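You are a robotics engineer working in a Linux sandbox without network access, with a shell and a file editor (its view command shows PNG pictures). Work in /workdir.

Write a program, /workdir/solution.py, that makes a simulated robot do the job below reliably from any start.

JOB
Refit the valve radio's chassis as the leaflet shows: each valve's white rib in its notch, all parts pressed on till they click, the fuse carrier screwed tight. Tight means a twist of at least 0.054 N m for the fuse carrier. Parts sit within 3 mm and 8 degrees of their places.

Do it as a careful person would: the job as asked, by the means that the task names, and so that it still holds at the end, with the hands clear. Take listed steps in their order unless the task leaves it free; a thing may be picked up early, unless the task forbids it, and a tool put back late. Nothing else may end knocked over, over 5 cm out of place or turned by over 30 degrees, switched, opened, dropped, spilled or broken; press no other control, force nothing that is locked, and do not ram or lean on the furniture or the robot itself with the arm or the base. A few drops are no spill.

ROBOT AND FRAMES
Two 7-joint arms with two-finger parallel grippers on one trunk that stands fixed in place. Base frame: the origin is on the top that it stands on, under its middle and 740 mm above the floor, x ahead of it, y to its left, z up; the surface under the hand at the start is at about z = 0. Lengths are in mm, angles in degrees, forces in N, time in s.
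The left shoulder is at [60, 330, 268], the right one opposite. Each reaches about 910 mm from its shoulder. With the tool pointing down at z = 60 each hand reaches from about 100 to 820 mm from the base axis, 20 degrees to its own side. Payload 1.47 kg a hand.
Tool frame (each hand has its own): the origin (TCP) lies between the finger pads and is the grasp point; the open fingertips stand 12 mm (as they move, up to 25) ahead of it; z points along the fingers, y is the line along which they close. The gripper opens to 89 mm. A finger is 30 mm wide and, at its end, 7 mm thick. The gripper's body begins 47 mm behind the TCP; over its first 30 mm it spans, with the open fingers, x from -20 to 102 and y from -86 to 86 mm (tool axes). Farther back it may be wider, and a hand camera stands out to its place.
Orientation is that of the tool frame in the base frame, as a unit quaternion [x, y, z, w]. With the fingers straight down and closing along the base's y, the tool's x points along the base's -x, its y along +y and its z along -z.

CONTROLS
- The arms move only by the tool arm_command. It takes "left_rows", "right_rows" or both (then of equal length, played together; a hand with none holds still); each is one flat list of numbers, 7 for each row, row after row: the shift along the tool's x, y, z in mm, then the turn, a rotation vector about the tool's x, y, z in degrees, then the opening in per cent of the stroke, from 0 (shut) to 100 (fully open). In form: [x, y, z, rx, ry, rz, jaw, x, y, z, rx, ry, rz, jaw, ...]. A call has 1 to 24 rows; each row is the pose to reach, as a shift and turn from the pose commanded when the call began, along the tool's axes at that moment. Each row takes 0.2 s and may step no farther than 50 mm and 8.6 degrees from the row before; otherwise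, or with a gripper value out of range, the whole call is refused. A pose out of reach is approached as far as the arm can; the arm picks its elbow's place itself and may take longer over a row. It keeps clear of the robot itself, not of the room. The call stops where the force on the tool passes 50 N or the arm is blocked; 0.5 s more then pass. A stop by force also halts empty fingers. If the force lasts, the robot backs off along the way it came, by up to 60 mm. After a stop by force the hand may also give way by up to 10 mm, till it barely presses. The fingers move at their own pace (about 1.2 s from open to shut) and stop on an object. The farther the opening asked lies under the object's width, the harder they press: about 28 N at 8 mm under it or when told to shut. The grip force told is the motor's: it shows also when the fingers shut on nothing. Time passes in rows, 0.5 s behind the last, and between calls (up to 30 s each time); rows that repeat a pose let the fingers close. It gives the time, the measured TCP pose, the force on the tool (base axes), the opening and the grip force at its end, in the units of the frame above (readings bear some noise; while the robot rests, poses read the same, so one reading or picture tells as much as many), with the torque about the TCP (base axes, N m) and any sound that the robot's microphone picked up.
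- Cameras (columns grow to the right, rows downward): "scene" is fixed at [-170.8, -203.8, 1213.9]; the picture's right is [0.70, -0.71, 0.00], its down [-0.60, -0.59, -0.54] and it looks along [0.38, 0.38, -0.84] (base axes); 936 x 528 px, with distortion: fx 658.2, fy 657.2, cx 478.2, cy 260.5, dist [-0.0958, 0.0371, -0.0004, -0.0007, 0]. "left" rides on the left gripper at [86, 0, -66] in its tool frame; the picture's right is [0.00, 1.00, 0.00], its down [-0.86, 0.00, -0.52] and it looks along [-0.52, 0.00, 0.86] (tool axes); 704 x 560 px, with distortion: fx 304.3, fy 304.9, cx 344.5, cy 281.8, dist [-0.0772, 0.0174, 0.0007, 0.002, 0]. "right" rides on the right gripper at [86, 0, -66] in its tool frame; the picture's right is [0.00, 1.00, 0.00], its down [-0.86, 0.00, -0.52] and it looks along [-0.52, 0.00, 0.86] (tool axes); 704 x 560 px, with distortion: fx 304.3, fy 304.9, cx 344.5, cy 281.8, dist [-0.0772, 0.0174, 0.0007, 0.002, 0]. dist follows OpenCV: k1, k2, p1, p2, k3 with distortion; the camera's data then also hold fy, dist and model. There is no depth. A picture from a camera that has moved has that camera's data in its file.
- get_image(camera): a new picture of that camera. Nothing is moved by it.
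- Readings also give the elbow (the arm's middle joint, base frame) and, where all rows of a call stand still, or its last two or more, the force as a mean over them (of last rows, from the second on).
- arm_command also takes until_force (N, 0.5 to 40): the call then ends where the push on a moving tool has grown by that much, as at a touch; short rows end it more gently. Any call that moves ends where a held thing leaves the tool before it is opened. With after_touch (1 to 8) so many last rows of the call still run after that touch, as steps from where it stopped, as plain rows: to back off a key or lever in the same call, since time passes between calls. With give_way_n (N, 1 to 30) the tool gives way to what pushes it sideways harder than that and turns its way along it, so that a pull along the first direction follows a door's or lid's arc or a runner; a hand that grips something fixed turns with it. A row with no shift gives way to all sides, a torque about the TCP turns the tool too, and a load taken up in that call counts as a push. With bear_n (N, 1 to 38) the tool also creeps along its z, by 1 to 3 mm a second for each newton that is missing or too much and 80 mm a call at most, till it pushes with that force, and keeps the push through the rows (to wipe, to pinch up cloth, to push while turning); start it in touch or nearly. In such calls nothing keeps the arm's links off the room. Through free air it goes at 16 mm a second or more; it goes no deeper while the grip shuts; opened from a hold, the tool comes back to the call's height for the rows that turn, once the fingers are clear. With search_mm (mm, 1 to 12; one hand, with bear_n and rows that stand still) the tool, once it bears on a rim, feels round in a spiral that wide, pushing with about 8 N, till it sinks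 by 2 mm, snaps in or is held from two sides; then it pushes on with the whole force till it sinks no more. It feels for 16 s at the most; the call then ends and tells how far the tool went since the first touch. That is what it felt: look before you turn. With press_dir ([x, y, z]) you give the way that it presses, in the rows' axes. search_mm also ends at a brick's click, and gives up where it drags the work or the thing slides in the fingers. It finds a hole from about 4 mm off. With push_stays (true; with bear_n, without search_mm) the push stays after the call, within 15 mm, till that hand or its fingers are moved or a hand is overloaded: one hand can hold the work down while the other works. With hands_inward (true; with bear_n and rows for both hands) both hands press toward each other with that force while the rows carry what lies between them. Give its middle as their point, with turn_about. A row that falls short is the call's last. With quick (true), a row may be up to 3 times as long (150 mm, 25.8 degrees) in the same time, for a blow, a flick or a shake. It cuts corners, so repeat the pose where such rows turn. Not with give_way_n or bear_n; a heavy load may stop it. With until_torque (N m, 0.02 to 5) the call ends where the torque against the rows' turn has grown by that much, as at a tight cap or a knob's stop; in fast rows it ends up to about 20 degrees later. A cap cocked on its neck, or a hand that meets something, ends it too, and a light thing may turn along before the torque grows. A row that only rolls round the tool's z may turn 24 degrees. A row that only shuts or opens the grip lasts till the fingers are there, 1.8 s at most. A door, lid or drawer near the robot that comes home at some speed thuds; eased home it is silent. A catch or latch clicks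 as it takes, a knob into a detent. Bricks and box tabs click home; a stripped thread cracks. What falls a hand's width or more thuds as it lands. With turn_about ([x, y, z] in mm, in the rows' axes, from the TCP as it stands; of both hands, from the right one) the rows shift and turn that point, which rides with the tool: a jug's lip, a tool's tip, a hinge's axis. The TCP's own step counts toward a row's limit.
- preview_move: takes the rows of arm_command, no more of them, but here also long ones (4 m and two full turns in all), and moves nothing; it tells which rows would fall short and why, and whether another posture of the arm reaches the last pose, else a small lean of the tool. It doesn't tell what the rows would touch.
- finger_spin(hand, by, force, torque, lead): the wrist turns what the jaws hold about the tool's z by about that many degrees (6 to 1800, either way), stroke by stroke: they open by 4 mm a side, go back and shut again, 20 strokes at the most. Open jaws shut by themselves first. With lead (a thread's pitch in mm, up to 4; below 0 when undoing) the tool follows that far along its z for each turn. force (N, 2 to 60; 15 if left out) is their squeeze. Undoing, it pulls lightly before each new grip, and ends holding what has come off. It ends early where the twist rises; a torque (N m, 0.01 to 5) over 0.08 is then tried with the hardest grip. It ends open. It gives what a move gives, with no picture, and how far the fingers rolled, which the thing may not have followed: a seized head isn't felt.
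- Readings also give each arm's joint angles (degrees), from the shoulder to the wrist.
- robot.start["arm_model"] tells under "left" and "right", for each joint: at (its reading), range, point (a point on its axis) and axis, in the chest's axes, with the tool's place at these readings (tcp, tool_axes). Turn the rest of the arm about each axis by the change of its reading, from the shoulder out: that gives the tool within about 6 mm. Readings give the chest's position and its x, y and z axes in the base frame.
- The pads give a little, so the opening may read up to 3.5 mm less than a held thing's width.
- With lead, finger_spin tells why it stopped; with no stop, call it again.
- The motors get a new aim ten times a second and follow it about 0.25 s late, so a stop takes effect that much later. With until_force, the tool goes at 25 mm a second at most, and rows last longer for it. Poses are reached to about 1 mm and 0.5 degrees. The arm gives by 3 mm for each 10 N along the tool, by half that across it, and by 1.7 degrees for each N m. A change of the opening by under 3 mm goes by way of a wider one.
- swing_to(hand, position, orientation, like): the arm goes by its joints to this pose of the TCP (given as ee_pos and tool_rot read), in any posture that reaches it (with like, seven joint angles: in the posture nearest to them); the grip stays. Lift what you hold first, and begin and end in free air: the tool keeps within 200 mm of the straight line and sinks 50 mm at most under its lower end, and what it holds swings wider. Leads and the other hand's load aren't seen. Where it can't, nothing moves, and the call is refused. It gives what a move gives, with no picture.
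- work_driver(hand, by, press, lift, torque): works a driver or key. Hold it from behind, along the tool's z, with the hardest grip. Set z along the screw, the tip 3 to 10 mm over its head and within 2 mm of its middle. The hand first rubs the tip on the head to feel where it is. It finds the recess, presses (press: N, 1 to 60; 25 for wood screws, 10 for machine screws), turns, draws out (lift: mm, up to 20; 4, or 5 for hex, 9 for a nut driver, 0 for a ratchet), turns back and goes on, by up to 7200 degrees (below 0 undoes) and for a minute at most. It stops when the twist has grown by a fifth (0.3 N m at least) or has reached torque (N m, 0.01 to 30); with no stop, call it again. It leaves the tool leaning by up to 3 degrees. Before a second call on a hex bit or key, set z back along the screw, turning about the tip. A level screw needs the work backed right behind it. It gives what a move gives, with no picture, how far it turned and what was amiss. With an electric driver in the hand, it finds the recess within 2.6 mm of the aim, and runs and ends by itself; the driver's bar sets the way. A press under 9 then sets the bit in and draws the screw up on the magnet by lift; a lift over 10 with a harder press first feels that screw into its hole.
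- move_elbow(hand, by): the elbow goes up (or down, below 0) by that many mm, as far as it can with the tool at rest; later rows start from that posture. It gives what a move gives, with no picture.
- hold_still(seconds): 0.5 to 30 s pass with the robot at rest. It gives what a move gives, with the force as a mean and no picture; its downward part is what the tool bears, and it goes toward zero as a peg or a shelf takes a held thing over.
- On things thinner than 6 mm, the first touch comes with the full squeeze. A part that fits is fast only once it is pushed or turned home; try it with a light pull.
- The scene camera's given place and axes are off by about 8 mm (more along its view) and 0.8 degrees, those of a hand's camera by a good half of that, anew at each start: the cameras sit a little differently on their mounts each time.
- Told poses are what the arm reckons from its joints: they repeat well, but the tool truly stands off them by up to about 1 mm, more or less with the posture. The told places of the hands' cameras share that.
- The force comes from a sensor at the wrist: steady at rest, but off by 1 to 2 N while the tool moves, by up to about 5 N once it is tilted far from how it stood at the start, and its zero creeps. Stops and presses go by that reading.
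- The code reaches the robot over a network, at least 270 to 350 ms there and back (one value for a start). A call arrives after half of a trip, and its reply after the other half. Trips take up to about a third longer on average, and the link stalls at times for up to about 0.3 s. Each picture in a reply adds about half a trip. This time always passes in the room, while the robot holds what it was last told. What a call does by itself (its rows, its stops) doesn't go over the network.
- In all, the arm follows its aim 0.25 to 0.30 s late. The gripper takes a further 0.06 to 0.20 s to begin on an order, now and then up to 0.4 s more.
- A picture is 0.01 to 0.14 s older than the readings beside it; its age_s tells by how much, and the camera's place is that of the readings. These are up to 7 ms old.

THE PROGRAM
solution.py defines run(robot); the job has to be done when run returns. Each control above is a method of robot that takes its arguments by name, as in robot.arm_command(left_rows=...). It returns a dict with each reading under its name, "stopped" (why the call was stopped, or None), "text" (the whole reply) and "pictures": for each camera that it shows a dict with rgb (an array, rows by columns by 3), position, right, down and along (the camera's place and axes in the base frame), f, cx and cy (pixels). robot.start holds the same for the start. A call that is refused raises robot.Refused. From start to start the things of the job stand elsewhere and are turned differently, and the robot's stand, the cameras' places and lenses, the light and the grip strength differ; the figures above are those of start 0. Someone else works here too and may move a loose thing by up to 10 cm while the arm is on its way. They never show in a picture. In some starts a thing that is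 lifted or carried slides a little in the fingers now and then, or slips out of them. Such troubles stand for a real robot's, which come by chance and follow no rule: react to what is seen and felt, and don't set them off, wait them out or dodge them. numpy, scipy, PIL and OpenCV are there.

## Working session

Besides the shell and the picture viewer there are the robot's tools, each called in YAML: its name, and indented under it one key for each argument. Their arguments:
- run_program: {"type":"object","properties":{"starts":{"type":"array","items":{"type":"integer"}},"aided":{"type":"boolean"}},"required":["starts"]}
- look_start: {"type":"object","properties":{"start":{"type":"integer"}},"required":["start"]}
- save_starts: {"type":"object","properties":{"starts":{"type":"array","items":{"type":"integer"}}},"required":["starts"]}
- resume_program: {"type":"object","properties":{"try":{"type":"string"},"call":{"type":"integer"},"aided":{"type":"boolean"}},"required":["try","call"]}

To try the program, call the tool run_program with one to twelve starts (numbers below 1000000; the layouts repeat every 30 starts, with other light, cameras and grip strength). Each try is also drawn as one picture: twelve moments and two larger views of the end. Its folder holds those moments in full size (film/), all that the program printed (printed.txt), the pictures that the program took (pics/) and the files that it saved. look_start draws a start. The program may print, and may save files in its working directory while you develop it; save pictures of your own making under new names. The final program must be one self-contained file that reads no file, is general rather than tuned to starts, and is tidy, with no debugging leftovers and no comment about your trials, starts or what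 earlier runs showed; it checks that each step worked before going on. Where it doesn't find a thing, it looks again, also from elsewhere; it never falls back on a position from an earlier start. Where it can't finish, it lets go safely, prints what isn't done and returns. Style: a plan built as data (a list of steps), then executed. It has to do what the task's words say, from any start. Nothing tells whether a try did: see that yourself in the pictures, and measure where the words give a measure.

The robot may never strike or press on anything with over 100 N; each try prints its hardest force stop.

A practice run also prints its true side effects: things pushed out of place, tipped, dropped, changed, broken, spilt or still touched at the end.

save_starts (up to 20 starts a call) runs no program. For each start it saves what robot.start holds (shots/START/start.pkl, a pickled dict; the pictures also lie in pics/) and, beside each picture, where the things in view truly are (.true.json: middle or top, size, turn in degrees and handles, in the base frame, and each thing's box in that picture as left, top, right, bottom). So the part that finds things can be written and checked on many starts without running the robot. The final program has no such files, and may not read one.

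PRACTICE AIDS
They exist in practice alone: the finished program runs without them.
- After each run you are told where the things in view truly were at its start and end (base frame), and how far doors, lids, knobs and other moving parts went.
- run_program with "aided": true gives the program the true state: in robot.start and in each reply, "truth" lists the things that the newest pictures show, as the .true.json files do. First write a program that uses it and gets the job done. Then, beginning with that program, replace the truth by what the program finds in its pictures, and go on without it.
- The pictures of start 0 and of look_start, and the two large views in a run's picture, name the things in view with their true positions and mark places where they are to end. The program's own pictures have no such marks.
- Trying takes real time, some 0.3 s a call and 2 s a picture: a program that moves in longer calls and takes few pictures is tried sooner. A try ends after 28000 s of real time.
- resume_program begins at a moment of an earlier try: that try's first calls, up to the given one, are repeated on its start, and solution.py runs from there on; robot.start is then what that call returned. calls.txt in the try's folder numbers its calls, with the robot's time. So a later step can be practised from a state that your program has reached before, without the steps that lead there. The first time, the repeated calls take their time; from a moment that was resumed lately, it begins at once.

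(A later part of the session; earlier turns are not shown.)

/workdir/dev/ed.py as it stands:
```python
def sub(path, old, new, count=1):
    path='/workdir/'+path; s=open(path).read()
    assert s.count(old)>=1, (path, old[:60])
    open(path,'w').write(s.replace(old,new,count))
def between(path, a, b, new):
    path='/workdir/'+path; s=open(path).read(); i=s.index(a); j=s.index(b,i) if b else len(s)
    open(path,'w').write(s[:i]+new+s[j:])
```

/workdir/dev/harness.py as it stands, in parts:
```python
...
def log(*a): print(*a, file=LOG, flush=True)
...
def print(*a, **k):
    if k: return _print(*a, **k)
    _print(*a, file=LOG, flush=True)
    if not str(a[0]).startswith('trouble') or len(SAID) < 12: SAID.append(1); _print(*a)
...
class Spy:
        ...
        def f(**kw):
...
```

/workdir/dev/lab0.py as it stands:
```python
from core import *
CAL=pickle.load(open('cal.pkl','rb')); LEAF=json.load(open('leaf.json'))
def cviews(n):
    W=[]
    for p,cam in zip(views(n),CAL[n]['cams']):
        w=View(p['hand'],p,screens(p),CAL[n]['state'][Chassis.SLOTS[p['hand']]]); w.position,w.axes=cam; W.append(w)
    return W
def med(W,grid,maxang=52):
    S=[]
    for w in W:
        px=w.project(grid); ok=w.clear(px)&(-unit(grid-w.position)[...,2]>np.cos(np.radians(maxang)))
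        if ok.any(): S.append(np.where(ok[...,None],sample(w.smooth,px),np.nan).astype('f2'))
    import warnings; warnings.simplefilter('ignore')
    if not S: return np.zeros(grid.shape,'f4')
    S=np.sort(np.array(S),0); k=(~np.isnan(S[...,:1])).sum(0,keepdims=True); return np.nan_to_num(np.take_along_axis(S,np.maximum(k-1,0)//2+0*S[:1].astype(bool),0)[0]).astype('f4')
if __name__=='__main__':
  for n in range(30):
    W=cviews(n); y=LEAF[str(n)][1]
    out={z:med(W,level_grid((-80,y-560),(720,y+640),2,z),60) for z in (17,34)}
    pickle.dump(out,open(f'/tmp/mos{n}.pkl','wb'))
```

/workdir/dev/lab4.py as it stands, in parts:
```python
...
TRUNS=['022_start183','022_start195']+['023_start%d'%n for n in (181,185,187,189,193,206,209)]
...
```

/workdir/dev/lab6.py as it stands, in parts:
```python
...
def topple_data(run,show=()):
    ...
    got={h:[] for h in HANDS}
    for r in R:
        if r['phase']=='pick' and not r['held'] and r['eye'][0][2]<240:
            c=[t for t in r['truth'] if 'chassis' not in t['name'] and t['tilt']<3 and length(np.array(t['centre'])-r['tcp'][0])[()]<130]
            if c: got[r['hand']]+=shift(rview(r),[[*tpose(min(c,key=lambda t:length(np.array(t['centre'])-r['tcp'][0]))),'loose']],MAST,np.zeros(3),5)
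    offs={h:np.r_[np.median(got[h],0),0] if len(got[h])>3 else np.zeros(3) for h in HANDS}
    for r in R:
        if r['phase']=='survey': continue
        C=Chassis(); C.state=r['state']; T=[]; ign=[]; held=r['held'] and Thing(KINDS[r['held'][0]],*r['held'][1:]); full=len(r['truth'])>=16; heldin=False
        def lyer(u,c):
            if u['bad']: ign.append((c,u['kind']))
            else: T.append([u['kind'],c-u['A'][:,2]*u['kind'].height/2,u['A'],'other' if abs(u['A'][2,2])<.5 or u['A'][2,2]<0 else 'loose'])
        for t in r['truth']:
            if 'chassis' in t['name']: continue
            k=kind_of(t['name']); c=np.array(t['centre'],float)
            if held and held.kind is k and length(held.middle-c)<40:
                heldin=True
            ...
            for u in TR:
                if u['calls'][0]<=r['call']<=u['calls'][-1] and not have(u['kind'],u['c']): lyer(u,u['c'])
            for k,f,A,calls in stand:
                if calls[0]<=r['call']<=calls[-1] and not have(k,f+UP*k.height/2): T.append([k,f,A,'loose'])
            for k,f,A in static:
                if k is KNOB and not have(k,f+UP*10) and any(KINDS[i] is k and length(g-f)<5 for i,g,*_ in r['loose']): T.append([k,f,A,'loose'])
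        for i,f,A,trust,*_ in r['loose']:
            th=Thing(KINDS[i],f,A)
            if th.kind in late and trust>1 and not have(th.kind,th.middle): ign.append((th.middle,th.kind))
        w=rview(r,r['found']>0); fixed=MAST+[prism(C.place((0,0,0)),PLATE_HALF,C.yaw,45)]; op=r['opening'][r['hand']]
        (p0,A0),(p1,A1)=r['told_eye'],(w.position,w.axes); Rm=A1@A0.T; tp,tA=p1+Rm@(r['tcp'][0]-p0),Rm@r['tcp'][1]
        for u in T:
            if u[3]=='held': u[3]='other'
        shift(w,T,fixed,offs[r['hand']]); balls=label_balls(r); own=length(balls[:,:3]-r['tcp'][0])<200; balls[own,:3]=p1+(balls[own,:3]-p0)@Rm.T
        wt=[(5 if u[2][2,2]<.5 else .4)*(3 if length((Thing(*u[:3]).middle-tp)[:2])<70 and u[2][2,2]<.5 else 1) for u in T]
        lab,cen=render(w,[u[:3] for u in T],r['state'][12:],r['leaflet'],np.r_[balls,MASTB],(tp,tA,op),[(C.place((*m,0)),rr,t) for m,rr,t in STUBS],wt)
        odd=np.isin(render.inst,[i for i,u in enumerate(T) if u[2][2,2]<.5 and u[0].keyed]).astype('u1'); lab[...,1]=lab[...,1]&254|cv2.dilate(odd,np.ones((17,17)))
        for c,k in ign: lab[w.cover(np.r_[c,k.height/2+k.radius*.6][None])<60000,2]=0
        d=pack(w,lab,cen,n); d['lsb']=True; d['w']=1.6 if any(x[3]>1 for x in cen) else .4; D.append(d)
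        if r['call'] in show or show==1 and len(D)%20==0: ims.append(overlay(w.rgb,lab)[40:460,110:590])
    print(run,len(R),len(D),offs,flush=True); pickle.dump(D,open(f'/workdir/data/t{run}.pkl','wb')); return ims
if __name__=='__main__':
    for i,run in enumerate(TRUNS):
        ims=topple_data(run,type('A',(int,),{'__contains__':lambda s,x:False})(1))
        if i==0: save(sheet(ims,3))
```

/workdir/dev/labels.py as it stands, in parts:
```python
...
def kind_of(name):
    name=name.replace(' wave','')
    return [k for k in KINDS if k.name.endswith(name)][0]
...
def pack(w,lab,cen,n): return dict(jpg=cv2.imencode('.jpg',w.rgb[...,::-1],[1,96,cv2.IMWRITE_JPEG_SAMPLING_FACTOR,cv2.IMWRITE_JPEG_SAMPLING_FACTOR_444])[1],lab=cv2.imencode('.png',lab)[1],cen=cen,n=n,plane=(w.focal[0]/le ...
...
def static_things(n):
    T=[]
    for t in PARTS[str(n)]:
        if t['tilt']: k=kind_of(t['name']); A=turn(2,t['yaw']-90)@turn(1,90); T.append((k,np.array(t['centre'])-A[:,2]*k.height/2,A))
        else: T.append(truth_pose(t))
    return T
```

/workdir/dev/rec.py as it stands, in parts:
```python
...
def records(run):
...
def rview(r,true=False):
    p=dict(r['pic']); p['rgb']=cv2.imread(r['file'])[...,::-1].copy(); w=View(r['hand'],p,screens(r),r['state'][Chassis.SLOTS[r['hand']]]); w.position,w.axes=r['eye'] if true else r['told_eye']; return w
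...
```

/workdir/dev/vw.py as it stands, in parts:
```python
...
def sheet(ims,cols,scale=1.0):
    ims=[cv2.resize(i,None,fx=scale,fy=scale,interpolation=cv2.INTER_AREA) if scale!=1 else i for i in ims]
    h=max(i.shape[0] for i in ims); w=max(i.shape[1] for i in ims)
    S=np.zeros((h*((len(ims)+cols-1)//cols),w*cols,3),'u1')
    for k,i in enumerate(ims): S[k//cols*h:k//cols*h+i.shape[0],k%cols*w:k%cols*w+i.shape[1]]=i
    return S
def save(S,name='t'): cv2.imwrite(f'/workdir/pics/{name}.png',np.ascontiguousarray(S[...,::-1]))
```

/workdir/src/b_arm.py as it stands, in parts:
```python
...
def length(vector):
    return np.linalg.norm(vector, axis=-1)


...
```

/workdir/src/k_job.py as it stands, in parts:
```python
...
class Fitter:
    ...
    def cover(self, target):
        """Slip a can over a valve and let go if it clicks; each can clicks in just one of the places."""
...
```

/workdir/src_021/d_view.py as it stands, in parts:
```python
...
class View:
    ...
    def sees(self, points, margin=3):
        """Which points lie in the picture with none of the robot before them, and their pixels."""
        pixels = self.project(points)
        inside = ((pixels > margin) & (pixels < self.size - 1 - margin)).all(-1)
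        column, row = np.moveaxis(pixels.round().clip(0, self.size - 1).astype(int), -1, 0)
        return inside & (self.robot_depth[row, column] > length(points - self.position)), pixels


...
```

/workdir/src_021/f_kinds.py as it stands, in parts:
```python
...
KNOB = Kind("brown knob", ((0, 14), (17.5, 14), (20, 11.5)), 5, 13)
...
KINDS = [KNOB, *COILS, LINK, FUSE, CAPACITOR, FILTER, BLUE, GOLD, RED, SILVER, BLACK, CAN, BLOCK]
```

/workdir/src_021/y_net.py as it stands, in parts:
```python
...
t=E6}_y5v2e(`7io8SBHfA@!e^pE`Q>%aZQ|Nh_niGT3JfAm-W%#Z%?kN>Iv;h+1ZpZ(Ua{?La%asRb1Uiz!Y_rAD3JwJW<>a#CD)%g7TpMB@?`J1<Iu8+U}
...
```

View /workdir/pics/t.png

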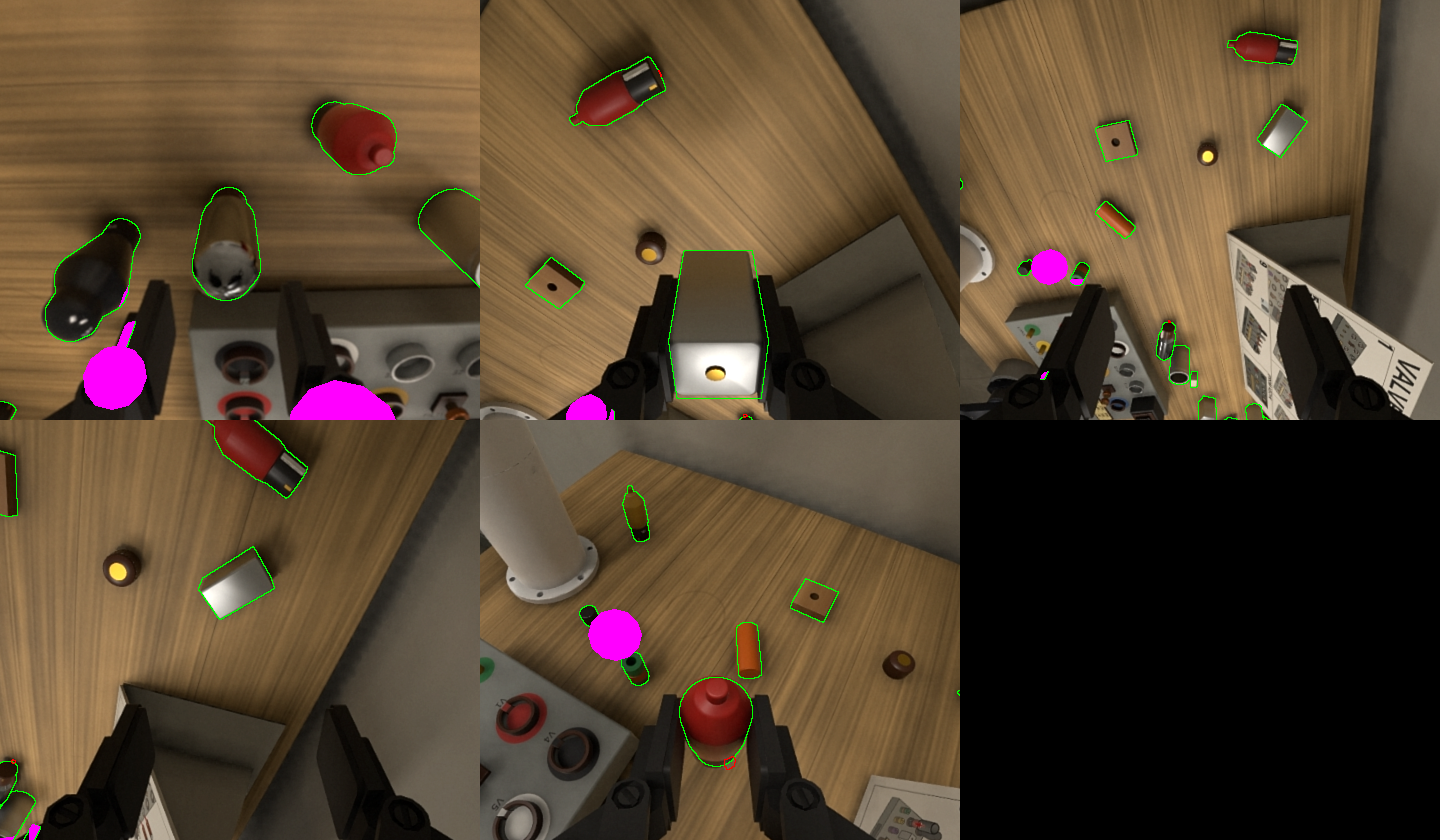

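```bash
cd /workdir/dev; cat > t50.py <<'E'
from lab4 import *
R=records('022_start183'); 
print([ (k.name,f.round()) for k,f,A in static_things(3) if k is KNOB])
for r in R[17::12]:
    w=rview(r)
    print(r['call'],r['phase'],len(r['truth']),[(t['name'],t['centre']) for t in r['truth'] if 'knob' in t['name']],[(f.round(),round(tr,1),w.sees(f[None])[0][0]) for i,f,A,tr,*_ in r['loose'] if KINDS[i] is KNOB])
E
python3 t50.py; cat rec.py
```

```text
[('brown knob', array([ 286., -343.,    0.])), ('brown knob', array([ 21., -79.,   0.])), ('brown knob', array([ 595., -302.,    0.]))]
52 pick 16 [] [(array([ 22., -78.,   0.]), np.float64(3.6), np.True_), (array([ 286., -341.,    0.]), np.float64(2.6), np.True_), (array([ 595., -300.,    0.]), np.float64(1.2), np.False_)]
110 lying 16 [] [(array([ 23., -77.,   0.]), 4, np.False_), (array([ 287., -343.,    0.]), 4, np.True_), (array([ 594., -302.,    0.]), 4, np.True_)]
162 other 16 [] [(array([ 23., -78.,   0.]), 4, np.True_), (array([ 287., -342.,    0.]), 4, np.False_), (array([ 595., -301.,    0.]), 4, np.False_)]
214 lying 16 [] [(array([ 286., -342.,    0.]), 4, np.False_), (array([ 595., -301.,    0.]), np.float64(4.0), np.False_), (array([496., 407.,  12.]), np.float64(1.8), np.True_)]
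264 lying 16 [] [(array([ 286., -342.,    0.]), 4, np.False_), (array([ 593., -301.,    0.]), 4, np.False_), (array([496., 407.,  12.]), np.float64(-0.2), np.True_)]
288 lying 16 [] [(array([ 286., -342.,    0.]), np.float64(4.0), np.False_), (array([ 593., -301.,    0.]), np.float64(4.0), np.False_), (array([496., 407.,  12.]), np.float64(-8.5), np.True_)]
312 lying 16 [] [(array([ 287., -342.,    0.]), 4, np.True_), (array([ 594., -301.,    0.]), 4, np.False_), (array([496., 407.,  12.]), np.float64(-10.8), np.False_)]
337 lying 16 [] [(array([ 286., -341.,    0.]), 4, np.False_), (array([ 595., -300.,    0.]), 4, np.False_), (array([496., 407.,  12.]), np.float64(-18.3), np.False_)]
387 set_down 16 [] [(array([ 286., -341.,    0.]), 4, np.True_), (array([ 595., -300.,    0.]), 4, np.False_), (array([496., 407.,  12.]), np.float64(-23.3), np.True_)]
449 set_down 16 [] [(array([ 286., -341.,    0.]), 4, np.False_), (array([ 595., -300.,    0.]), 4, np.False_), (array([496., 407.,  12.]), np.float64(-26.5), np.False_)]
from labels import *
def records(run):
    f=open(f'/workdir/runs/{run}/rec.pkl','rb'); R=[]
    while True:
        try: R.append(pickle.load(f))
        except (EOFError,pickle.UnpicklingError): break
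    files=sorted(glob.glob(f'/workdir/runs/{run}/pics/*.png'),key=lambda x:int(os.path.basename(x).split('_')[0])); idx={}
    for x in files:
        if not os.path.exists(x[:-4]+'.json'): continue
        j=json.load(open(x[:-4]+'.json')); idx.setdefault(os.path.basename(x).split('_')[1][:-4],[]).append((np.array(j['position']),int(os.path.basename(x).split('_')[0]),x))
    for r in R:
        c=[(abs(k-r['call']),x) for p,k,x in idx[r['hand']] if length(p-r['pic']['position'])<.3]; r['file']=min(c)[1] if c else None
    return [r for r in R if r['file']]
def rview(r,true=False):
    p=dict(r['pic']); p['rgb']=cv2.imread(r['file'])[...,::-1].copy(); w=View(r['hand'],p,screens(r),r['state'][Chassis.SLOTS[r['hand']]]); w.position,w.axes=r['eye'] if true else r['told_eye']; return w
PAL=np.array([(0,0,0),(150,90,40),(200,0,255),(255,255,0),(0,255,0),(255,255,255),(255,150,150),(255,128,0),(0,255,255),(0,80,255),(200,160,0),(255,0,0),(170,170,200),(255,0,160),(0,160,130),(120,200,80)],'u1')
def shown(w,layers,crop=(slice(170,470),slice(200,500))):
    ch,h=segment(layers,w.rgb); L=cv2.resize(ch.argmax(-1).astype('u1'),None,fx=2,fy=2,interpolation=0); a=(w.rgb*1.4).clip(0,255).astype('u1'); b=a//2; b[L>0]=PAL[L[L>0]]; return [a[crop],b[crop]]
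if __name__=='__main__':
    layers=unpack_network(); R=records(sys.argv[1]); ims=[]
    for c in map(int,sys.argv[2:]):
        r=[r for r in R if r['call']==c][0]; ims+=shown(rview(r),layers)
    save(sheet(ims,6))
```

```bash
cd /workdir/dev; pkill -f lab6.py; python3 - <<'E'
from ed import *
sub('dev/lab6.py',"""            if th.kind in late and trust>1 and not have(th.kind,th.middle): ign.append((th.middle,th.kind))
""","""            if th.kind in late and trust>1 and not have(th.kind,th.middle): ign.append((th.middle,th.kind))
            if th.kind in late and not have(th.kind,th.middle+1e-3) or th.kind in late and not th.standing and any(kk is th.kind and length(cc-th.middle)<1 for cc,kk in ign):
                if not th.standing and (trust<=0 or trust>1): wide.append(th.middle)
""")
sub('dev/lab6.py',"T=[]; ign=[];","T=[]; ign=[]; wide=[];")
sub('dev/lab6.py',"""        d=pack(w,lab,cen,n); d['lsb']""","""        for c in wide: lab[(w.cover(np.r_[c,60][None])<60000)&(lab[...,0]==0),2]=0
        d=pack(w,lab,cen,n); d['lsb']""")
sub('dev/lab6.py',"""    for i,run in enumerate(TRUNS):
        ims=topple_data(run,type('A',(int,),{'__contains__':lambda s,x:False})(1))
        if i==0: save(sheet(ims,3))""","""    for i,run in enumerate(TRUNS):
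        ims=topple_data(run,type('A',(int,),{'__contains__':lambda s,x:False})(1))
        save(sheet(ims,3),'lab_'+run)""")
E
export OMP_NUM_THREADS=1 OPENBLAS_NUM_THREADS=1; nohup python3 lab6.py > /tmp/lab6.txt 2>&1 &
sleep 45; tail -4 /tmp/mock.txt; ls ../runs | grep 021; cat /tmp/lab6.txt
```

```text
trouble: the left arm finds no clear way
trouble: the left arm finds no clear way
28 20 cpu 42 sim 676 swings 67 r r r30 l30 l30 l45 l30 l l l15 <fuse> l l15 r30 r30 r15 r r30 r r l l30 l15 r30 r
29 20 cpu 9 sim 648 swings 64 l l15 r r l30 l l l l15 r15 r r l l l l l l r r
021_start101
021_start121
021_start128
021_start130
021_start132
021_start140
021_start141
021_start144
021_start90
021_start94
021_start95
021_start97
022_start183 126 109 {'left': array([-0.12,  0.62,  0.  ]), 'right': array([0.12, 0.25, 0.  ])}
```

```bash
cd /workdir/dev; tail -8 /tmp/mock.txt | cut -c1-200; export OMP_NUM_THREADS=1 OPENBLAS_NUM_THREADS=1; timeout 570 python3 lab3.py 021_start101 021_start121 021_start128 021_start130 021_start132 021_start140 021_start141 021_start144 021_start90 021_start94 021_start95 021_start97 > /tmp/lab3.txt 2>&1; cat /tmp/lab3.txt /tmp/lab6.txt
```

```text
25 20 cpu 10 sim 632 swings 60 l l l30 l l15 l30 l l l l l l l l l l l l l l
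26 20 cpu 14 sim 645 swings 63 l15 l l l l15 l30 l l l l l l l15 l l l l l l l
27 20 cpu 11 sim 641 swings 69 l l l15 l15 l l l r r15 r r r l l l15 l l15 r r r
trouble: the left arm finds no clear way
trouble: the left arm finds no clear way
trouble: the left arm finds no clear way
28 20 cpu 42 sim 676 swings 67 r r r30 l30 l30 l45 l30 l l l15 <fuse> l l15 r30 r30 r15 r r30 r r l l30 l15 r30 r
29 20 cpu 9 sim 648 swings 64 l l15 r r l30 l l l l15 r15 r r l l l l l l r r
021_start101 111 111 {'left': array([0.38, 0.25, 0.  ]), 'right': array([0., 0., 0.])}
021_start121 225 225 {'left': array([ 0.88, -0.25,  0.  ]), 'right': array([ 0.88, -0.75,  0.  ])}
Traceback (most recent call last):
  File "/workdir/dev/lab3.py", line 56, in <module>
    for a in sys.argv[1:]: survey_data(int(a)) if a.isdigit() else run_data(a)
                                                                   ~~~~~~~~^^^
  File "/workdir/dev/lab3.py", line 26, in run_data
    T,C,odd=scene(r,n); u=min(T,key=lambda u:length(u[1]-r['tcp'][0]))
            ~~~~~^^^^^
  File "/workdir/dev/lab2.py", line 11, in scene
    k,f,A=tpose(t); T.append([k,f,A,'loose' if f[2]<3 or t['tilt']>45 else 'other']); odd|=6<t['tilt']<84 or t['tilt']>96
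          ~~~~~^^^
  File "/workdir/dev/lab2.py", line 3, in tpose
    k=kind_of(t['name']); c=np.array(t['centre'],float)
  File "/workdir/dev/labels.py", line 6, in kind_of
    return [k for k in KINDS if k.name.endswith(name)][0]
           ~~~~~~~~~~~~~~~~~~~~~~~~~~~~~~~~~~~~~~~~~~~^^^
IndexError: list index out of range
022_start183 126 109 {'left': array([-0.12,  0.62,  0.  ]), 'right': array([0.12, 0.25, 0.  ])}
022_start195 115 98 {'left': array([-0.5 , -0.12,  0.  ]), 'right': array([0., 0., 0.])}
023_start181 136 119 {'left': array([-0.88, -0.19,  0.  ]), 'right': array([0., 0., 0.])}
023_start185 135 118 {'left': array([-0.19, -0.75,  0.  ]), 'right': array([0., 0., 0.])}
023_start187 126 111 {'left': array([-0.38,  0.  ,  0.  ]), 'right': array([0., 0., 0.])}
023_start189 150 132 {'left': array([-0.38,  0.  ,  0.  ]), 'right': array([0., 0., 0.])}
```

```bash
cd /workdir/dev; export OMP_NUM_THREADS=1 OPENBLAS_NUM_THREADS=1; head -12 labels.py; python3 - <<'E'
from rec import *
import collections
for run in ['021_start128','021_start130','021_start132','021_start140','021_start141','021_start144','021_start90','021_start94','021_start95','021_start97']:
    R=records(run); c=collections.Counter()
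    for r in R:
        for t in r['truth']:
            try: 'chassis' in t['name'] or kind_of(t['name'])
            except IndexError: c[t['name']]+=1; ex=t
    print(run,len(R),c, ex if c else '')
E
```

```text
from lab0 import *
import os
ROOM=json.load(open('/workdir/dev/room.json')); PARTS=json.load(open('/workdir/dev/parts.json'))
def kind_of(name):
    name=name.replace(' wave','')
    return [k for k in KINDS if k.name.endswith(name)][0]
def truth_pose(t):
    k=kind_of(t['name']); c=np.array(t['centre'],float)
    A=turn(2,t['yaw']-(90 if k.symmetry==1 else 0))
    return k,c-A[:,2]*k.height/2,A
def box_hit(eye,P,c,yaw,lo,hi):
    R=turn(2,yaw) if np.isscalar(yaw) else yaw; o=(eye-c)@R; d=(P-eye)@R; d[abs(d)<1e-9]=1e-9; a=(np.array(lo)-o)/d; b=(np.array(hi)-o)/d
021_start128 121 Counter({'blue lead': 2, 'radio leaflet': 1}) {'name': 'blue lead', 'centre': [369.0, -365.0, 2.0], 'corners': [[459.0, -384.0, 2.0], [461.0, -350.0, 2.0], [259.0, -345.0, 6.0], [259.0, -385.0, 6.0]], 'top_z': 6.0}
021_start130 127 Counter() 
021_start132 178 Counter() 
021_start140 129 Counter() 
021_start141 160 Counter() 
021_start144 112 Counter() 
021_start90 140 Counter() 
021_start94 135 Counter() 
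021_start95 124 Counter() 
021_start97 120 Counter() 
```

```bash
cd /workdir/dev; export OMP_NUM_THREADS=1 OPENBLAS_NUM_THREADS=1; python3 - <<'E'
from ed import *
sub('dev/rec.py',"""    for r in R:
        c=[""","""    for r in R:
        r['truth']=[dict(t,name='chassis') if t['name'] in ('blue lead','radio leaflet') else t for t in r['truth']]
        c=[""")
E
timeout 570 python3 lab3.py 021_start128 021_start130 021_start132 021_start140 021_start141 021_start144 021_start90 021_start94 021_start95 021_start97 > /tmp/lab3.txt 2>&1; cat /tmp/lab3.txt /tmp/lab6.txt; ls ../pics/lab_*; history | tail -1; ls /tmp/w*.txt; head -3 /tmp/w4.txt; tail -3 /tmp/w4.txt
```

```text
021_start128 121 121 {'left': array([ 0.19, -0.06,  0.  ]), 'right': array([0., 0., 0.])}
021_start130 127 106 {'left': array([-0.31, -0.25,  0.  ]), 'right': array([0., 0., 0.])}
021_start132 178 178 {'left': array([-0.31, -0.19,  0.  ]), 'right': array([0., 0., 0.])}
021_start140 129 128 {'left': array([ 0.12, -0.12,  0.  ]), 'right': array([1., 0., 0.])}
021_start141 160 160 {'left': array([0., 0., 0.]), 'right': array([0., 0., 0.])}
021_start144 112 112 {'left': array([-0.62,  0.25,  0.  ]), 'right': array([-0.5 ,  0.12,  0.  ])}
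021_start90 140 140 {'left': array([-0.38,  0.12,  0.  ]), 'right': array([0., 0., 0.])}
021_start94 135 135 {'left': array([-0.88,  0.19,  0.  ]), 'right': array([0., 0., 0.])}
022_start183 126 109 {'left': array([-0.12,  0.62,  0.  ]), 'right': array([0.12, 0.25, 0.  ])}
022_start195 115 98 {'left': array([-0.5 , -0.12,  0.  ]), 'right': array([0., 0., 0.])}
023_start181 136 119 {'left': array([-0.88, -0.19,  0.  ]), 'right': array([0., 0., 0.])}
023_start185 135 118 {'left': array([-0.19, -0.75,  0.  ]), 'right': array([0., 0., 0.])}
023_start187 126 111 {'left': array([-0.38,  0.  ,  0.  ]), 'right': array([0., 0., 0.])}
023_start189 150 132 {'left': array([-0.38,  0.  ,  0.  ]), 'right': array([0., 0., 0.])}
023_start193 151 136 {'left': array([ 0.06, -0.19,  0.  ]), 'right': array([0., 0., 0.])}
023_start206 147 131 {'left': array([0., 0., 0.]), 'right': array([0., 0., 0.])}
023_start209 138 122 {'left': array([-0.06, -0.06,  0.  ]), 'right': array([0., 0., 0.])}
../pics/lab_022_start183.png
../pics/lab_022_start195.png
../pics/lab_023_start181.png
../pics/lab_023_start185.png
../pics/lab_023_start187.png
../pics/lab_023_start189.png
../pics/lab_023_start193.png
../pics/lab_023_start206.png
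../pics/lab_023_start209.pngls: cannot access '/tmp/w*.txt': No such file or directory
head: cannot open '/tmp/w4.txt' for reading: No such file or directory
tail: cannot open '/tmp/w4.txt' for reading: No such file or directory
```

```bash
cd /workdir/dev; export OMP_NUM_THREADS=1 OPENBLAS_NUM_THREADS=1; (python3 lab3.py 021_start95 & python3 lab3.py 021_start97; wait); ls *.txt *.log nohup.out 2>/dev/null; grep -l "rib miss" * 2>/dev/null; du -sh ../data; df -h /tmp | tail -1; free -m
```

```text
021_start97 120 120 {'left': array([ 0.31, -0.38,  0.  ]), 'right': array([ 0.12, -0.44,  0.  ])}
021_start95 124 124 {'left': array([0.19, 0.19, 0.  ]), 'right': array([0., 0., 0.])}
net.py
4.4G	../data
/dev/vda        252G   12G   70G  14% /
               total        used        free      shared  buff/cache   available
Mem:            3984         429        2599          13        1202        3555
Swap:              0           0           0
```

View /workdir/pics/lab_023_start193.png

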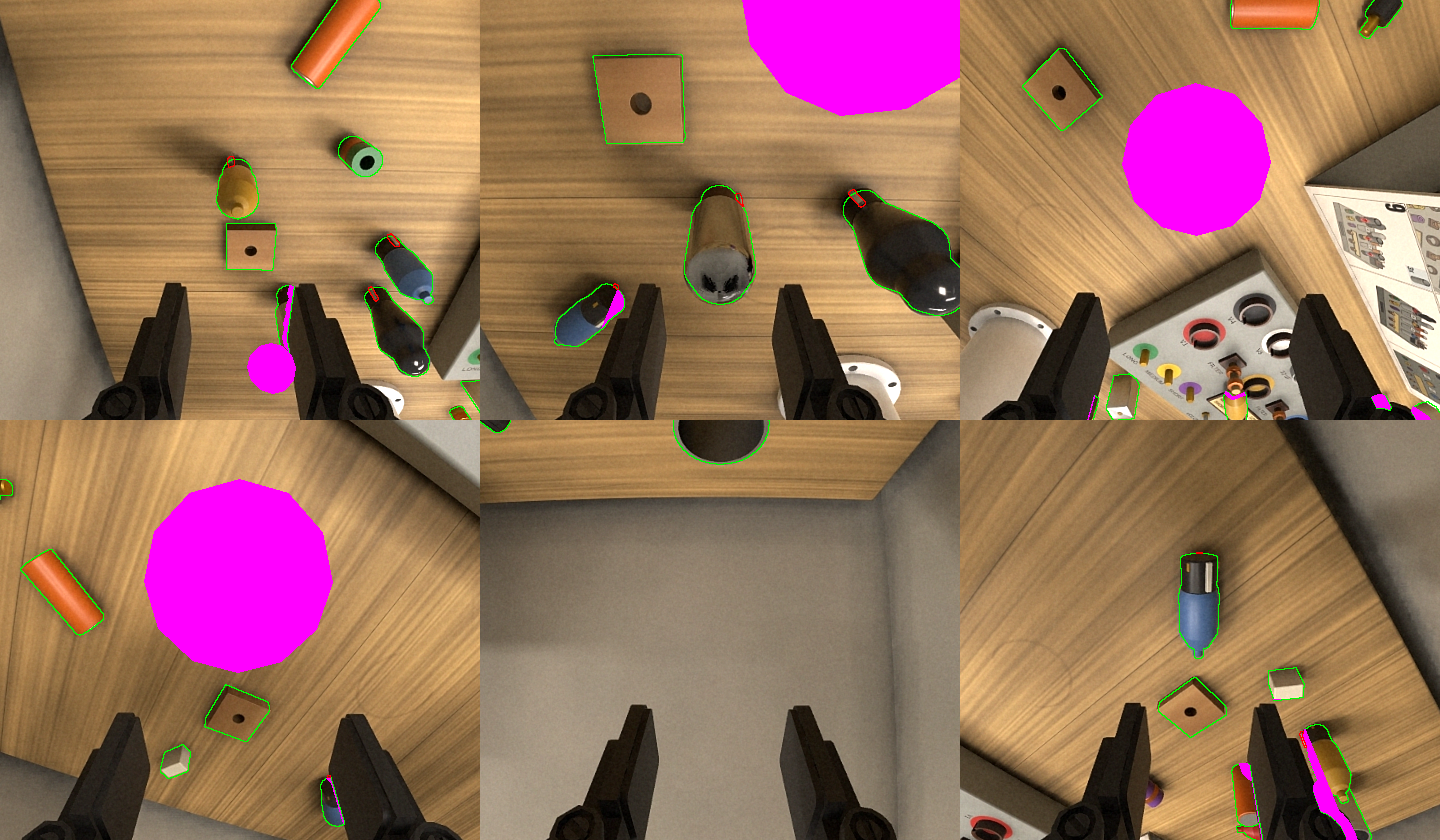

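```bash
cd /workdir/dev; export OMP_NUM_THREADS=1 OPENBLAS_NUM_THREADS=1; nohup python3 net.py w5.pkl 45000 0.005 w4.pkl > /tmp/w5.txt 2>&1 &
cd /workdir/dev; cat held.py t38.py t39.py; grep -n "def in_hand" -A45 ../src_old/g_parts.py; cat mock1.py
```

```text
from replay import *
def sighting_of(run,r):
    rgb=picture(run,r)
    if rgb is None: return None
    pic={**r['pic'],'rgb':rgb,'position':r['tcp'][0]+r['tcp'][1]@CAMERA}
    C=Chassis(); C.state=r['state'].copy(); B=Bench.__new__(Bench); B.chassis=C; B.leaflet=r['leaflet']; B.edges=np.array([900,1200]); B.fitted=[Step(KINDS[k],s,None) for k,s in r['fitted']]
    v=View(r['hand'],pic,screens(r),C.mount(r['hand']))
    loose=[Thing(KINDS[k],f,A) for k,f,A,*_ in r['loose']]; held=Thing(KINDS[r['held'][0]],*r['held'][1:]) if r['held'] else None
    return B,Sighting(v,LAYERS,B.screens(),loose+[B.seated(s) for s in B.fitted]+[held]*bool(held)),loose,held
def small(S,kind):
    i=KINDS.index(kind)+1; return dict(view=S.view,own=S.chances[...,i].astype('f2'),bg=S.chances[...,0].astype('f2'),heights=S.heights.astype('f2'),ribs=S.ribs.astype('f2'),labels=S.labels.astype('u1'),fixed=S.fixed,i=i)
def big(d):
    S=Sighting.__new__(Sighting); S.view=d['view']; S.fixed=d['fixed']; S.chances=np.zeros(d['own'].shape+(len(KINDS)+1,),'f4'); S.chances[...,0]=d['bg']; S.chances[...,d['i']]=d['own']
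    S.heights=d['heights'].astype('f4'); S.ribs=d['ribs'].astype('f4'); S.labels=d['labels'].astype(int); S.unclaimed=S.labels>0; return S
def load():
    for f in sorted(glob.glob('/workdir/data/held/*.pkl')):
        d=pickle.load(open(f,'rb')); d['kind']=KINDS[d['k']]; d['held']=Thing(d['kind'],*d['pose']); yield d
if __name__=='__main__':
  os.makedirs('/workdir/data/held',exist_ok=True)
  for run in sys.argv[1:]:
    for r in recs(run):
        if r.get('held'):
            o=sighting_of(run,r)
            if o is None: continue
            B,S,loose,held=o; t=tnear(r,held.kind,held.middle,40)
            if t: pickle.dump(dict(run=run,call=r['call'],phase=r['phase'],k=KINDS.index(held.kind),pose=(held.foot,held.axes),truth=t,tcp=r['tcp'],opening=r['opening'][r['hand']],**small(S,held.kind)),open(f'/workdir/data/held/{run}_{r["call"]:04d}.pkl','wb'))
from held import *
import collections
ST=collections.defaultdict(list)
for d in load():
    S=big(d); h=d['held']; p,A=d['tcp']; Y=turn(2,bearing(A[:,1])-90); t=d['truth']; e0=(t['centre']-h.middle)@Y
    if not h.standing or abs(e0[2])>1.2 or t['tilt']>1: continue
    f=S.refine(h,S.SLIDE); e=(t['centre']-f.middle)@Y
    ST[h.kind.name].append(np.r_[e0[:2],e[:2],np.degrees(np.arcsin(A[2,0])),(Y[:,0]@A[:,0])])
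for k,v in ST.items():
    v=np.array(v); print('%-20s n %3d prior mean %s sd %s   in hand mean %s sd %s'%(k,len(v),v[:,:2].mean(0),v[:,:2].std(0),v[:,2:4].mean(0),v[:,2:4].std(0)), np.sign(v[:,5]).mean())
from replay import *
rows=[]
for run in sorted(os.listdir('/workdir/runs')):
    if run[:3] not in ('021','012'): continue
    R=recs(run); pre=[]
    for r in R:
        if r['phase']=='pick' and not r['held']: pre.append(r); continue
        if r['held'] and len(pre)>=2:
            k,f,A=r['held']; k=KINDS[k]; mid=f+A[:,2]*k.height/2; t=tnear(r,k,mid,40); a,b=pre[-2:]; pre=[]
            if t is None or A[2,2]<.95: continue
            e=(t['centre']-mid)@turn(2,bearing(r['tcp'][1][:,1])-90); E=[]
            for q in (a,b):
                c=[Thing(k,f,A) for kk,f,A,*_ in q['loose'] if KINDS[kk] is k]
                if not c: break
                u=min(c,key=lambda u:length((u.middle-q['tcp'][0])[:2])); tt=tnear(q,k,u.middle)
                if tt is None or not u.standing: break
                E.append((tt['centre']-u.middle)@turn(2,bearing(q['tcp'][1][:,1])-90))
            if len(E)==2: rows.append((run,k.name,r['hand'],np.r_[E[0][:2],E[1][:2],e,np.degrees(np.arcsin(b['tcp'][1][2,0])),t['tilt']]))
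        pre=[]
pickle.dump(rows,open('t39.pkl','wb'))
for pre in ('012','021'):
    X=np.array([r[3] for r in rows if r[0][:3]==pre]); X=X[(abs(X[:,6])<1.2)&(X[:,8]<2)]; print(pre,len(X),'mean',X.mean(0),'sd',X.std(0)); print(np.corrcoef(X[:,[0,2,4,7]].T))
    print('held-last sd',(X[:,4]-X[:,2]).std())
for run in sorted({r[0] for r in rows if r[0][:3]=='021'}):
  for h in HANDS:
    X=np.array([r[3] for r in rows if r[0]==run and r[2]==h])
    if len(X): print(run,h,'far',X[:,0].round(1),'\n     near',X[:,2].round(1),'\n     held',X[:,4].round(1))
308:    def in_hand(self, thing, position, axes):
309-        """A held part as the picture shows it: it may have slid along its axis or tipped between the pads."""
310-        lead = (self.chances[..., KINDS.index(thing.kind) + 1] - self.chances[..., 0]) * (self.view.robot_depth[::2, ::2] > 300)
311-        slid = max((thing.moved(np.r_[-depth * thing.axes[:, 2], 0, 0, 0]) for depth in range(-6, 28, 2)),
312-                   key=lambda each: lead[self.silhouette(each) > 0].sum())
313-        across = np.cross(axes[:, 1], thing.axes[:, 2])
314-        lever = thing.axes[:, 2] * ((slid.middle - position) @ thing.axes[:, 2] - 5)
315-        moves = [np.r_[3 * thing.axes[:, 2], 0, 0, 0], np.r_[0.5 * across, 0, 0, 0], np.r_[0.2 * axes[:, 1], 0, 0, 0]]
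316-        moves += [np.r_[np.cross(np.radians(tip), lever), tip] for tip in (thing.kind.wobble * across, thing.kind.wobble * axes[:, 1])]
317-        return self.refine(slid, np.array(moves), leash=1.0)
318-
319-
320-def rib_bearing(stripes):
321-    """Where the white rib points, or None where it has not been seen."""
322-    chance = stripes[0] / (stripes[1] + 0.01)
323-    peak = np.convolve(np.tile(chance, 3), np.ones(7), "same")[180:360].argmax()
324-    near = np.arange(peak - 9, peak + 10)
325-    if chance[peak] < 0.3 or stripes[1, near[3:-3] % 180].min() < 0.02:
326-        return None
327-    return 2 * np.average(near, weights=np.maximum(chance[near % 180] - 0.3 * chance[peak], 0))
"""kinematic mock with true things: feasibility of the plan on all layouts"""
from labels import *
class Mock:
    class Refused(Exception): pass
    def __init__(s,n):
        s.start=pickle.load(open(f'/workdir/shots/{n}/start.pkl','rb')); s.q={h:np.array(s.start[h+'_joint angles']) for h in HANDS}; s.t=0; s.ns=0; s.op={h:88.8 for h in HANDS}; s.job=None
    def rep(s,text=''):
        r={'text':text,'stopped':None,'time':s.t}
        for h in HANDS:
            p,R=tool_pose(h,s.q[h]); r.update({h+'_ee_pos':p,h+'_tool_rot':Rotation.from_matrix(R).as_quat(),h+'_joint angles':s.q[h],h+'_opening':s.op[h],h+'_wrist_force':[0,0,0],h+'_moment':[0,0,0]})
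        return r
    def swing_to(s,hand,position,orientation,like): s.t+=swing_time(s.q[hand],np.array(like)); s.q[hand]=np.array(like); s.ns+=1; return s.rep()
    def finger_spin(s,**k): s.t+=8; return s.rep('rose to the torque')
    def arm_command(s,**k):
        h='left' if 'left_rows' in k else 'right'; rows=np.reshape(k[h+'_rows'],(-1,7)); s.t+=.85+.2*len(rows); p,R=tool_pose(h,s.q[h])
        stop=None; text=''; d=R@rows[-1,:3]
        if k.get('until_force') and s.job.part and s.floor is not None:
            gap=s.job.held().foot[2]-s.floor
            if gap+d[2]<0: d=d*gap/-d[2]; stop='touch'; text='heard: snap'
        if length(d)>1e-6:
            q=glide(h,s.q[h],d)[-1]
            if np.isnan(q).any(): print('   glide fails',p.round(),d.round())
            else: s.q[h]=q
        o=rows[-1,6]*.888
        if abs(s.op[h]-o-12)>.01: s.op[h]=o+12 if abs(s.op[h]-o-22)<.01 and s.job.way_up is not None and length(rows[-1,:3])<1e-6 and len(rows)==1 else o
        return {**s.rep(text),'stopped':stop}
def fake(job,n):
    b=job.bench; b.chassis.state=CAL[n]['state'].copy(); r=ROOM[str(n)]; b.leaflet=r['leaf']; b.edges=np.array([r['back'],r['edge']]); b.edge_found=True; b.covered[:]=1
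    b.loose=[Thing(k,f,A,1,3) for k,f,A in static_things(n)]
    class S:
        chassis_found=chassis_due=100
        support=staticmethod(lambda t:(1,1))
        as_told=staticmethod(lambda p:p)
    def look(hand,held=None):
        b.looks+=1; job.robot.t+=.6
        for t in b.loose: t.seen=b.looks
        return S
    b.look=look; job.scout.find_rib=lambda t:True
def trial(n,change=None,plan=None):
    t=time.time(); m=Mock(n); job=m.job=Fitter(m); fake(job,n); log=[]; pick=job.pick; sd=job.set_down; lower=job.lower; m.floor=None
    job.scout.find=lambda kind,count:job.bench.stock(kind)[:count]
    def p2(th,h,g,st): log.append(h[0]+('%d'%round(np.degrees(np.arccos(-g.axes[2,2].clip(-1,1)))) if g.axes[2,2]>-.99 else '')); return pick(th,h,g,st)
    def s2(near): log.append('<'+job.part.kind.name.split()[-2]+'>'); return sd(near)
    def l2(target,entry): m.floor=target.foot[2]; return lower(target,entry)
    job.pick=p2; job.set_down=s2; job.lower=l2
    if change: change(job)
    execute(job); attempt(job,job.wind_up)
    print(n,len(job.bench.fitted),'cpu %.0f sim %.0f swings %d'%(time.time()-t,m.t,m.ns),' '.join(log),flush=True)
    return job
if __name__=='__main__':
  PATIENCE=5; execute.__globals__['PATIENCE']=5
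  for n in map(int,sys.argv[1:]): trial(n)
```

```bash
cd /workdir; for d in runs/021_*; do echo "== $d"; cut -c1-150 $d/printed.txt | head -16; done; ls runs/021_start90; cat dev/fits.py | head -40
```

```text
== runs/021_start101
trouble: things round the white voltage link are not as they were
20 of 20 parts are fitted
time 994.0 cpu 81
== runs/021_start121
trouble: the brown knob is not seen where it was
trouble: things round the white voltage link are not as they were
trouble: things round the red valve are not as they were
trouble: the red valve is not seen where it was
trouble: the red valve is not seen where it was
trouble: the red valve is not seen where it was
trouble: things round the red valve are not as they were
trouble: the red valve is not seen where it was
trouble: things round the red valve are not as they were
trouble: the red valve is not seen where it was
GIVEN UP red valve (-135, 12, 45)
POP ['silver valve']
POP ['gold valve']
19 of 19 parts are fitted
time 1650.2 cpu 174
== runs/021_start128
20 of 20 parts are fitted
time 1152.4 cpu 100
== runs/021_start130
trouble: the black valve does not click home
trouble: no hand can get at the black valve
trouble: no hand can get at the black valve
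trouble: no hand can get at the black valve
trouble: no hand can get at the black valve
trouble: no hand can get at the black valve
trouble: no hand can get at the black valve
trouble: no hand can get at the black valve
trouble: no hand can get at the black valve
trouble: no hand can get at the black valve
trouble: no hand can get at the black valve
trouble: no hand can get at the black valve
GIVEN UP black valve (-135, 75, 45)
19 of 19 parts are fitted
time 1231.7 cpu 114
== runs/021_start132
trouble: the purple coil is not seen where it was
trouble: the fuse carrier is not seen in its place
trouble: the fuse carrier is not seen where it was
trouble: the fuse carrier is not seen where it was
trouble: no hand can get at the fuse carrier
trouble: no hand can get at the fuse carrier
trouble: no hand can get at the fuse carrier
trouble: no hand can get at the fuse carrier
trouble: no hand can get at the fuse carrier
trouble: no hand can get at the fuse carrier
trouble: no hand can get at the fuse carrier
trouble: no hand can get at the fuse carrier
GIVEN UP fuse carrier (146, 76, 85)
19 of 19 parts are fitted
time 1435.4 cpu 168
== runs/021_start140
trouble: the left arm's swing was stopped: stopped (left hand): the force on the tool passed its limit at 50 N (the readings are from after the stop);
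trouble: the left arm's swing was stopped: stopped (left hand): the force on the tool passed its limit at 50 N (the readings are from after the stop);
trouble: things round the white voltage link are not as they were
trouble: the white voltage link is not seen in its place
trouble: no hand can get at the white voltage link
trouble: no hand can get at the white voltage link
trouble: no hand can get at the white voltage link
trouble: no hand can get at the white voltage link
trouble: no hand can get at the white voltage link
trouble: no hand can get at the white voltage link
trouble: no hand can get at the white voltage link
trouble: no hand can get at the white voltage link
GIVEN UP white voltage link (109, 76, 82)
19 of 19 parts are fitted
time 1177.0 cpu 106
== runs/021_start141
trouble: the brown knob is not seen where it was
trouble: things round the square filter can are not as they were
POP ['red valve']
trouble: the valve under the can has come loose
20 of 20 parts are fitted
time 1411.4 cpu 118
== runs/021_start144
trouble: the screening can is not seen where it was
20 of 20 parts are fitted
time 996.7 cpu 87
== runs/021_start90
trouble: the fuse carrier is not seen in its place
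trouble: the fuse carrier is not seen where it was
trouble: no hand can get at the fuse carrier
trouble: no hand can get at the fuse carrier
trouble: no hand can get at the fuse carrier
trouble: no hand can get at the fuse carrier
trouble: no hand can get at the fuse carrier
trouble: no hand can get at the fuse carrier
trouble: no hand can get at the fuse carrier
trouble: no hand can get at the fuse carrier
trouble: no hand can get at the fuse carrier
trouble: no hand can get at the fuse carrier
GIVEN UP fuse carrier (146, 76, 85)
19 of 19 parts are fitted
time 1214.2 cpu 102
== runs/021_start94
trouble: the purple coil is not seen where it was
trouble: the left arm finds no clear way
trouble: the left arm finds no clear way
trouble: the left arm finds no clear way
trouble: the left arm finds no clear way
trouble: the left arm finds no clear way
trouble: the left arm finds no clear way
trouble: the left arm finds no clear way
trouble: the left arm finds no clear way
trouble: the left arm finds no clear way
trouble: the left arm finds no clear way
trouble: the left arm finds no clear way
GIVEN UP red valve (-135, 12, 45)
GIVEN UP silver valve (-72, 75, 45)
GIVEN UP black valve (-135, 75, 45)
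not done: the screening can at (-135, 12) on the chassis
== runs/021_start95
20 of 20 parts are fitted
time 1129.9 cpu 96
== runs/021_start97
trouble: the square filter can has slipped out of the fingers
trouble: things round the square filter can are not as they were
20 of 20 parts are fitted
time 1156.7 cpu 94
calls.txt
film
film.png
log.txt
moves.pkl
pics
printed.txt
rec.pkl
solution.py
import glob,re,sys,numpy as np,collections
pat=sys.argv[1]; show=sys.argv[2:] ; S=collections.defaultdict(collections.Counter)
num=lambda s:np.array([float(x) for x in s.split()])
for f in sorted(glob.glob(f'runs/{pat}/log.txt')):
    T=open(f).read().split('== ')
    for b in T:
        if not b.startswith('fit'): continue
        m=re.match(r'fit (.*?) \[.*tcp z ([\d.]+)',b); name,z=m[1],float(m[2]); seq=[]; F0=None; p0=None; first=None
        for l in b.split('\n')[1:]:
            a=re.match(r'\s*(\d+) (arm_c|finge) . [\d.]+ (\{.*?\})? ?\[(.*?)\] F \[(.*?)\]',l)
            if l.startswith('TROUBLE'): seq.append('FAIL'); break
            if not a: continue
            p,F=num(a[4]),num(a[5]); o=a[3] or ''
            if not o and not seq: F0,p0,first=F,p,a[1]; continue
            if not o and 'heard' not in l: continue
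            k='S' if 'search' in o else 'P' if 'bear' in o else 'T' if 'until' in o else 'spin' if 'torque' in o else 'm'
            seq.append('%s(%.1f,%.1f,%.1f|%.0f,%.0f,%.0f)%s'%(k,*(p-p0)[:2],p[2]-z,*(F-F0),'*' if 'snap' in l else '')+('pop' if 'pop' in l else ''))
        S[name.split()[-1] if 'filter' not in name else 'filter'][''.join(s[0]+('*' if '*' in s else '') for s in seq)]+=1
        if any(s in name for s in show) and not (len(seq)==1 and '*' in seq[0]): print(f.split('/')[1][4:],first,name.split()[0],*seq)
for k,v in S.items(): print(k,dict(v))
```

```bash
cd /workdir; cat > dev/t51.py <<'E'
import glob,re,sys,numpy as np
for f in sorted(glob.glob('/workdir/runs/%s*/log.txt'%sys.argv[1])):
    out=[];n=0
    for b in open(f).read().split('== '):
        if not b.startswith('fit'): continue
        name=re.match(r'fit (.*?) \[',b)[1]; m=re.search(r'held true-est\(tool\) \[(.*?)\] (?:yaw (\S+))? ?tilt (\S+)',b)
        if not m: continue
        e=np.array(m[1].split(),float); n+=1; y=float(m[2] or 0)
        if abs(e[2])>1.6 or float(m[3])>1 or abs(y)>3.5 or abs(e[:2]).max()>2.2: out.append('%s(%s y%.0f t%s %s)'%(name.split()[-2][:3]+name.split()[-1][:3],' '.join('%.0f'%x for x in e),y,m[3],'ok' if 'snap' in b or 'finge' in b else 'NO'))
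    print(f.split('/')[3],n,*out)
E
python3 dev/t51.py 021; python3 dev/t51.py 012; cat /tmp/w5.txt
```

```text
021_start101 17 golval(-1 -0 -0 y7 t0 ok)
021_start121 18 vollin(0 0 -4 y0 t1 ok) bluval(-3 0 -1 y0 t0 ok) golval(0 1 0 y7 t0 ok) silval(0 1 -4 y-9 t0 ok) silval(-0 0 -1 y6 t0 ok) scrcan(3 -0 1 y0 t0 NO)
021_start128 20 brokno(216 249 -131 y0 t0 ok) silval(2 -0 1 y-1 t0 ok)
021_start130 18 silval(4 0 -0 y-2 t0 ok)
021_start132 17 brokno(-62 17 -84 y0 t0 ok)
021_start140 15 filcan(-2 -0 -8 y0 t7 ok) filcan(-0 -0 -2 y0 t3 ok) silval(2 -1 -14 y-1 t1 ok)
021_start141 19 golval(-1 0 -0 y-4 t0 ok) scrcan(-4 0 -2 y0 t5 ok)
021_start144 15
021_start90 18 vollin(0 -0 0 y8 t0 ok)
021_start94 9 oracap(1 0 -2 y0 t0 ok)
021_start95 16
021_start97 19 silval(-1 0 -4 y-8 t0 ok)
012_start100 16 bluval(0 -1 -1 y4 t0 ok) blaval(-1 -0 1 y-0 t2 ok)
012_start101 28 oracap(-4 0 -1 y0 t0 NO) oracap(1 1 -2 y0 t0 NO) oracap(-3 0 -7 y0 t1 NO) oracap(-0 0 -3 y0 t0 NO) oracap(3 0 0 y0 t0 ok) oracap(2 -0 -14 y0 t1 ok) bluval(-4 -0 0 y-2 t0 ok) golval(-2 0 0 y-8 t0 ok) blaval(0 2 1 y-0 t9 NO) blaval(-0 0 0 y-1 t2 ok) scrcan(-3 -0 0 y0 t1 ok)
012_start102 20 brokno(25 386 -132 y0 t0 ok) brokno(-46 -45 -84 y0 t0 ok) blaval(-2 1 0 y0 t2 ok)
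012_start90 17 yelcoi(3 1 1 y0 t0 ok) fuscar(5 6 -6 y0 t90 ok) oracap(3 1 -0 y0 t0 ok) oracap(2 -0 1 y0 t0 ok) filcan(2 1 0 y0 t0 ok) filcan(2 0 -1 y0 t0 ok) silval(-3 -1 -1 y-0 t0 ok) blaval(-1 -1 -1 y-0 t2 ok) scrcan(3 -0 0 y0 t0 NO)
012_start91 16 silval(-2 0 0 y0 t1 ok)
012_start92 24 yelcoi(-3 -0 1 y0 t0 ok) fuscar(-3 -0 1 y0 t0 ok) vollin(-4 -1 -0 y-0 t0 ok) oracap(-2 0 0 y0 t0 NO) oracap(4 -0 0 y0 t0 ok) filcan(3 -0 -0 y0 t0 ok) bluval(-3 0 -0 y0 t0 ok) golval(-4 0 0 y-0 t0 NO) redval(-3 1 -1 y0 t0 ok) blaval(-4 0 -0 y-1 t0 NO) blaval(-1 -1 -0 y-1 t2 NO) scrcan(3 -1 -1 y0 t0 NO)
012_start93 17 fuscar(3 -0 0 y0 t1 ok) oracap(3 -0 -1 y0 t0 ok) silval(-2 0 -0 y-0 t0 ok) blaval(-1 1 -1 y1 t2 ok)
012_start94 10 bluval(-2 1 -3 y0 t0 ok) silval(-2 -0 -0 y0 t1 ok) scrcan(3 -0 0 y0 t0 ok) scrcan(-3 0 -0 y0 t0 NO)
012_start95 26 vollin(3 0 -1 y-9 t0 ok) oracap(1 -0 -3 y0 t0 ok) oracap(-1 -0 -24 y0 t1 NO) oracap(-0 0 -3 y0 t0 NO) golval(-0 0 -3 y0 t0 ok) blaval(-3 1 -0 y0 t1 ok)
012_start96 16
012_start97 2
012_start99 17 blaval(-3 -0 -0 y-0 t0 NO) scrcan(3 1 -0 y0 t1 NO)
5983 82550
30 8 loss 0.0349 h 0.149 miss 0.197 fp 0.114 rib miss 0.508 fp 0.559
```

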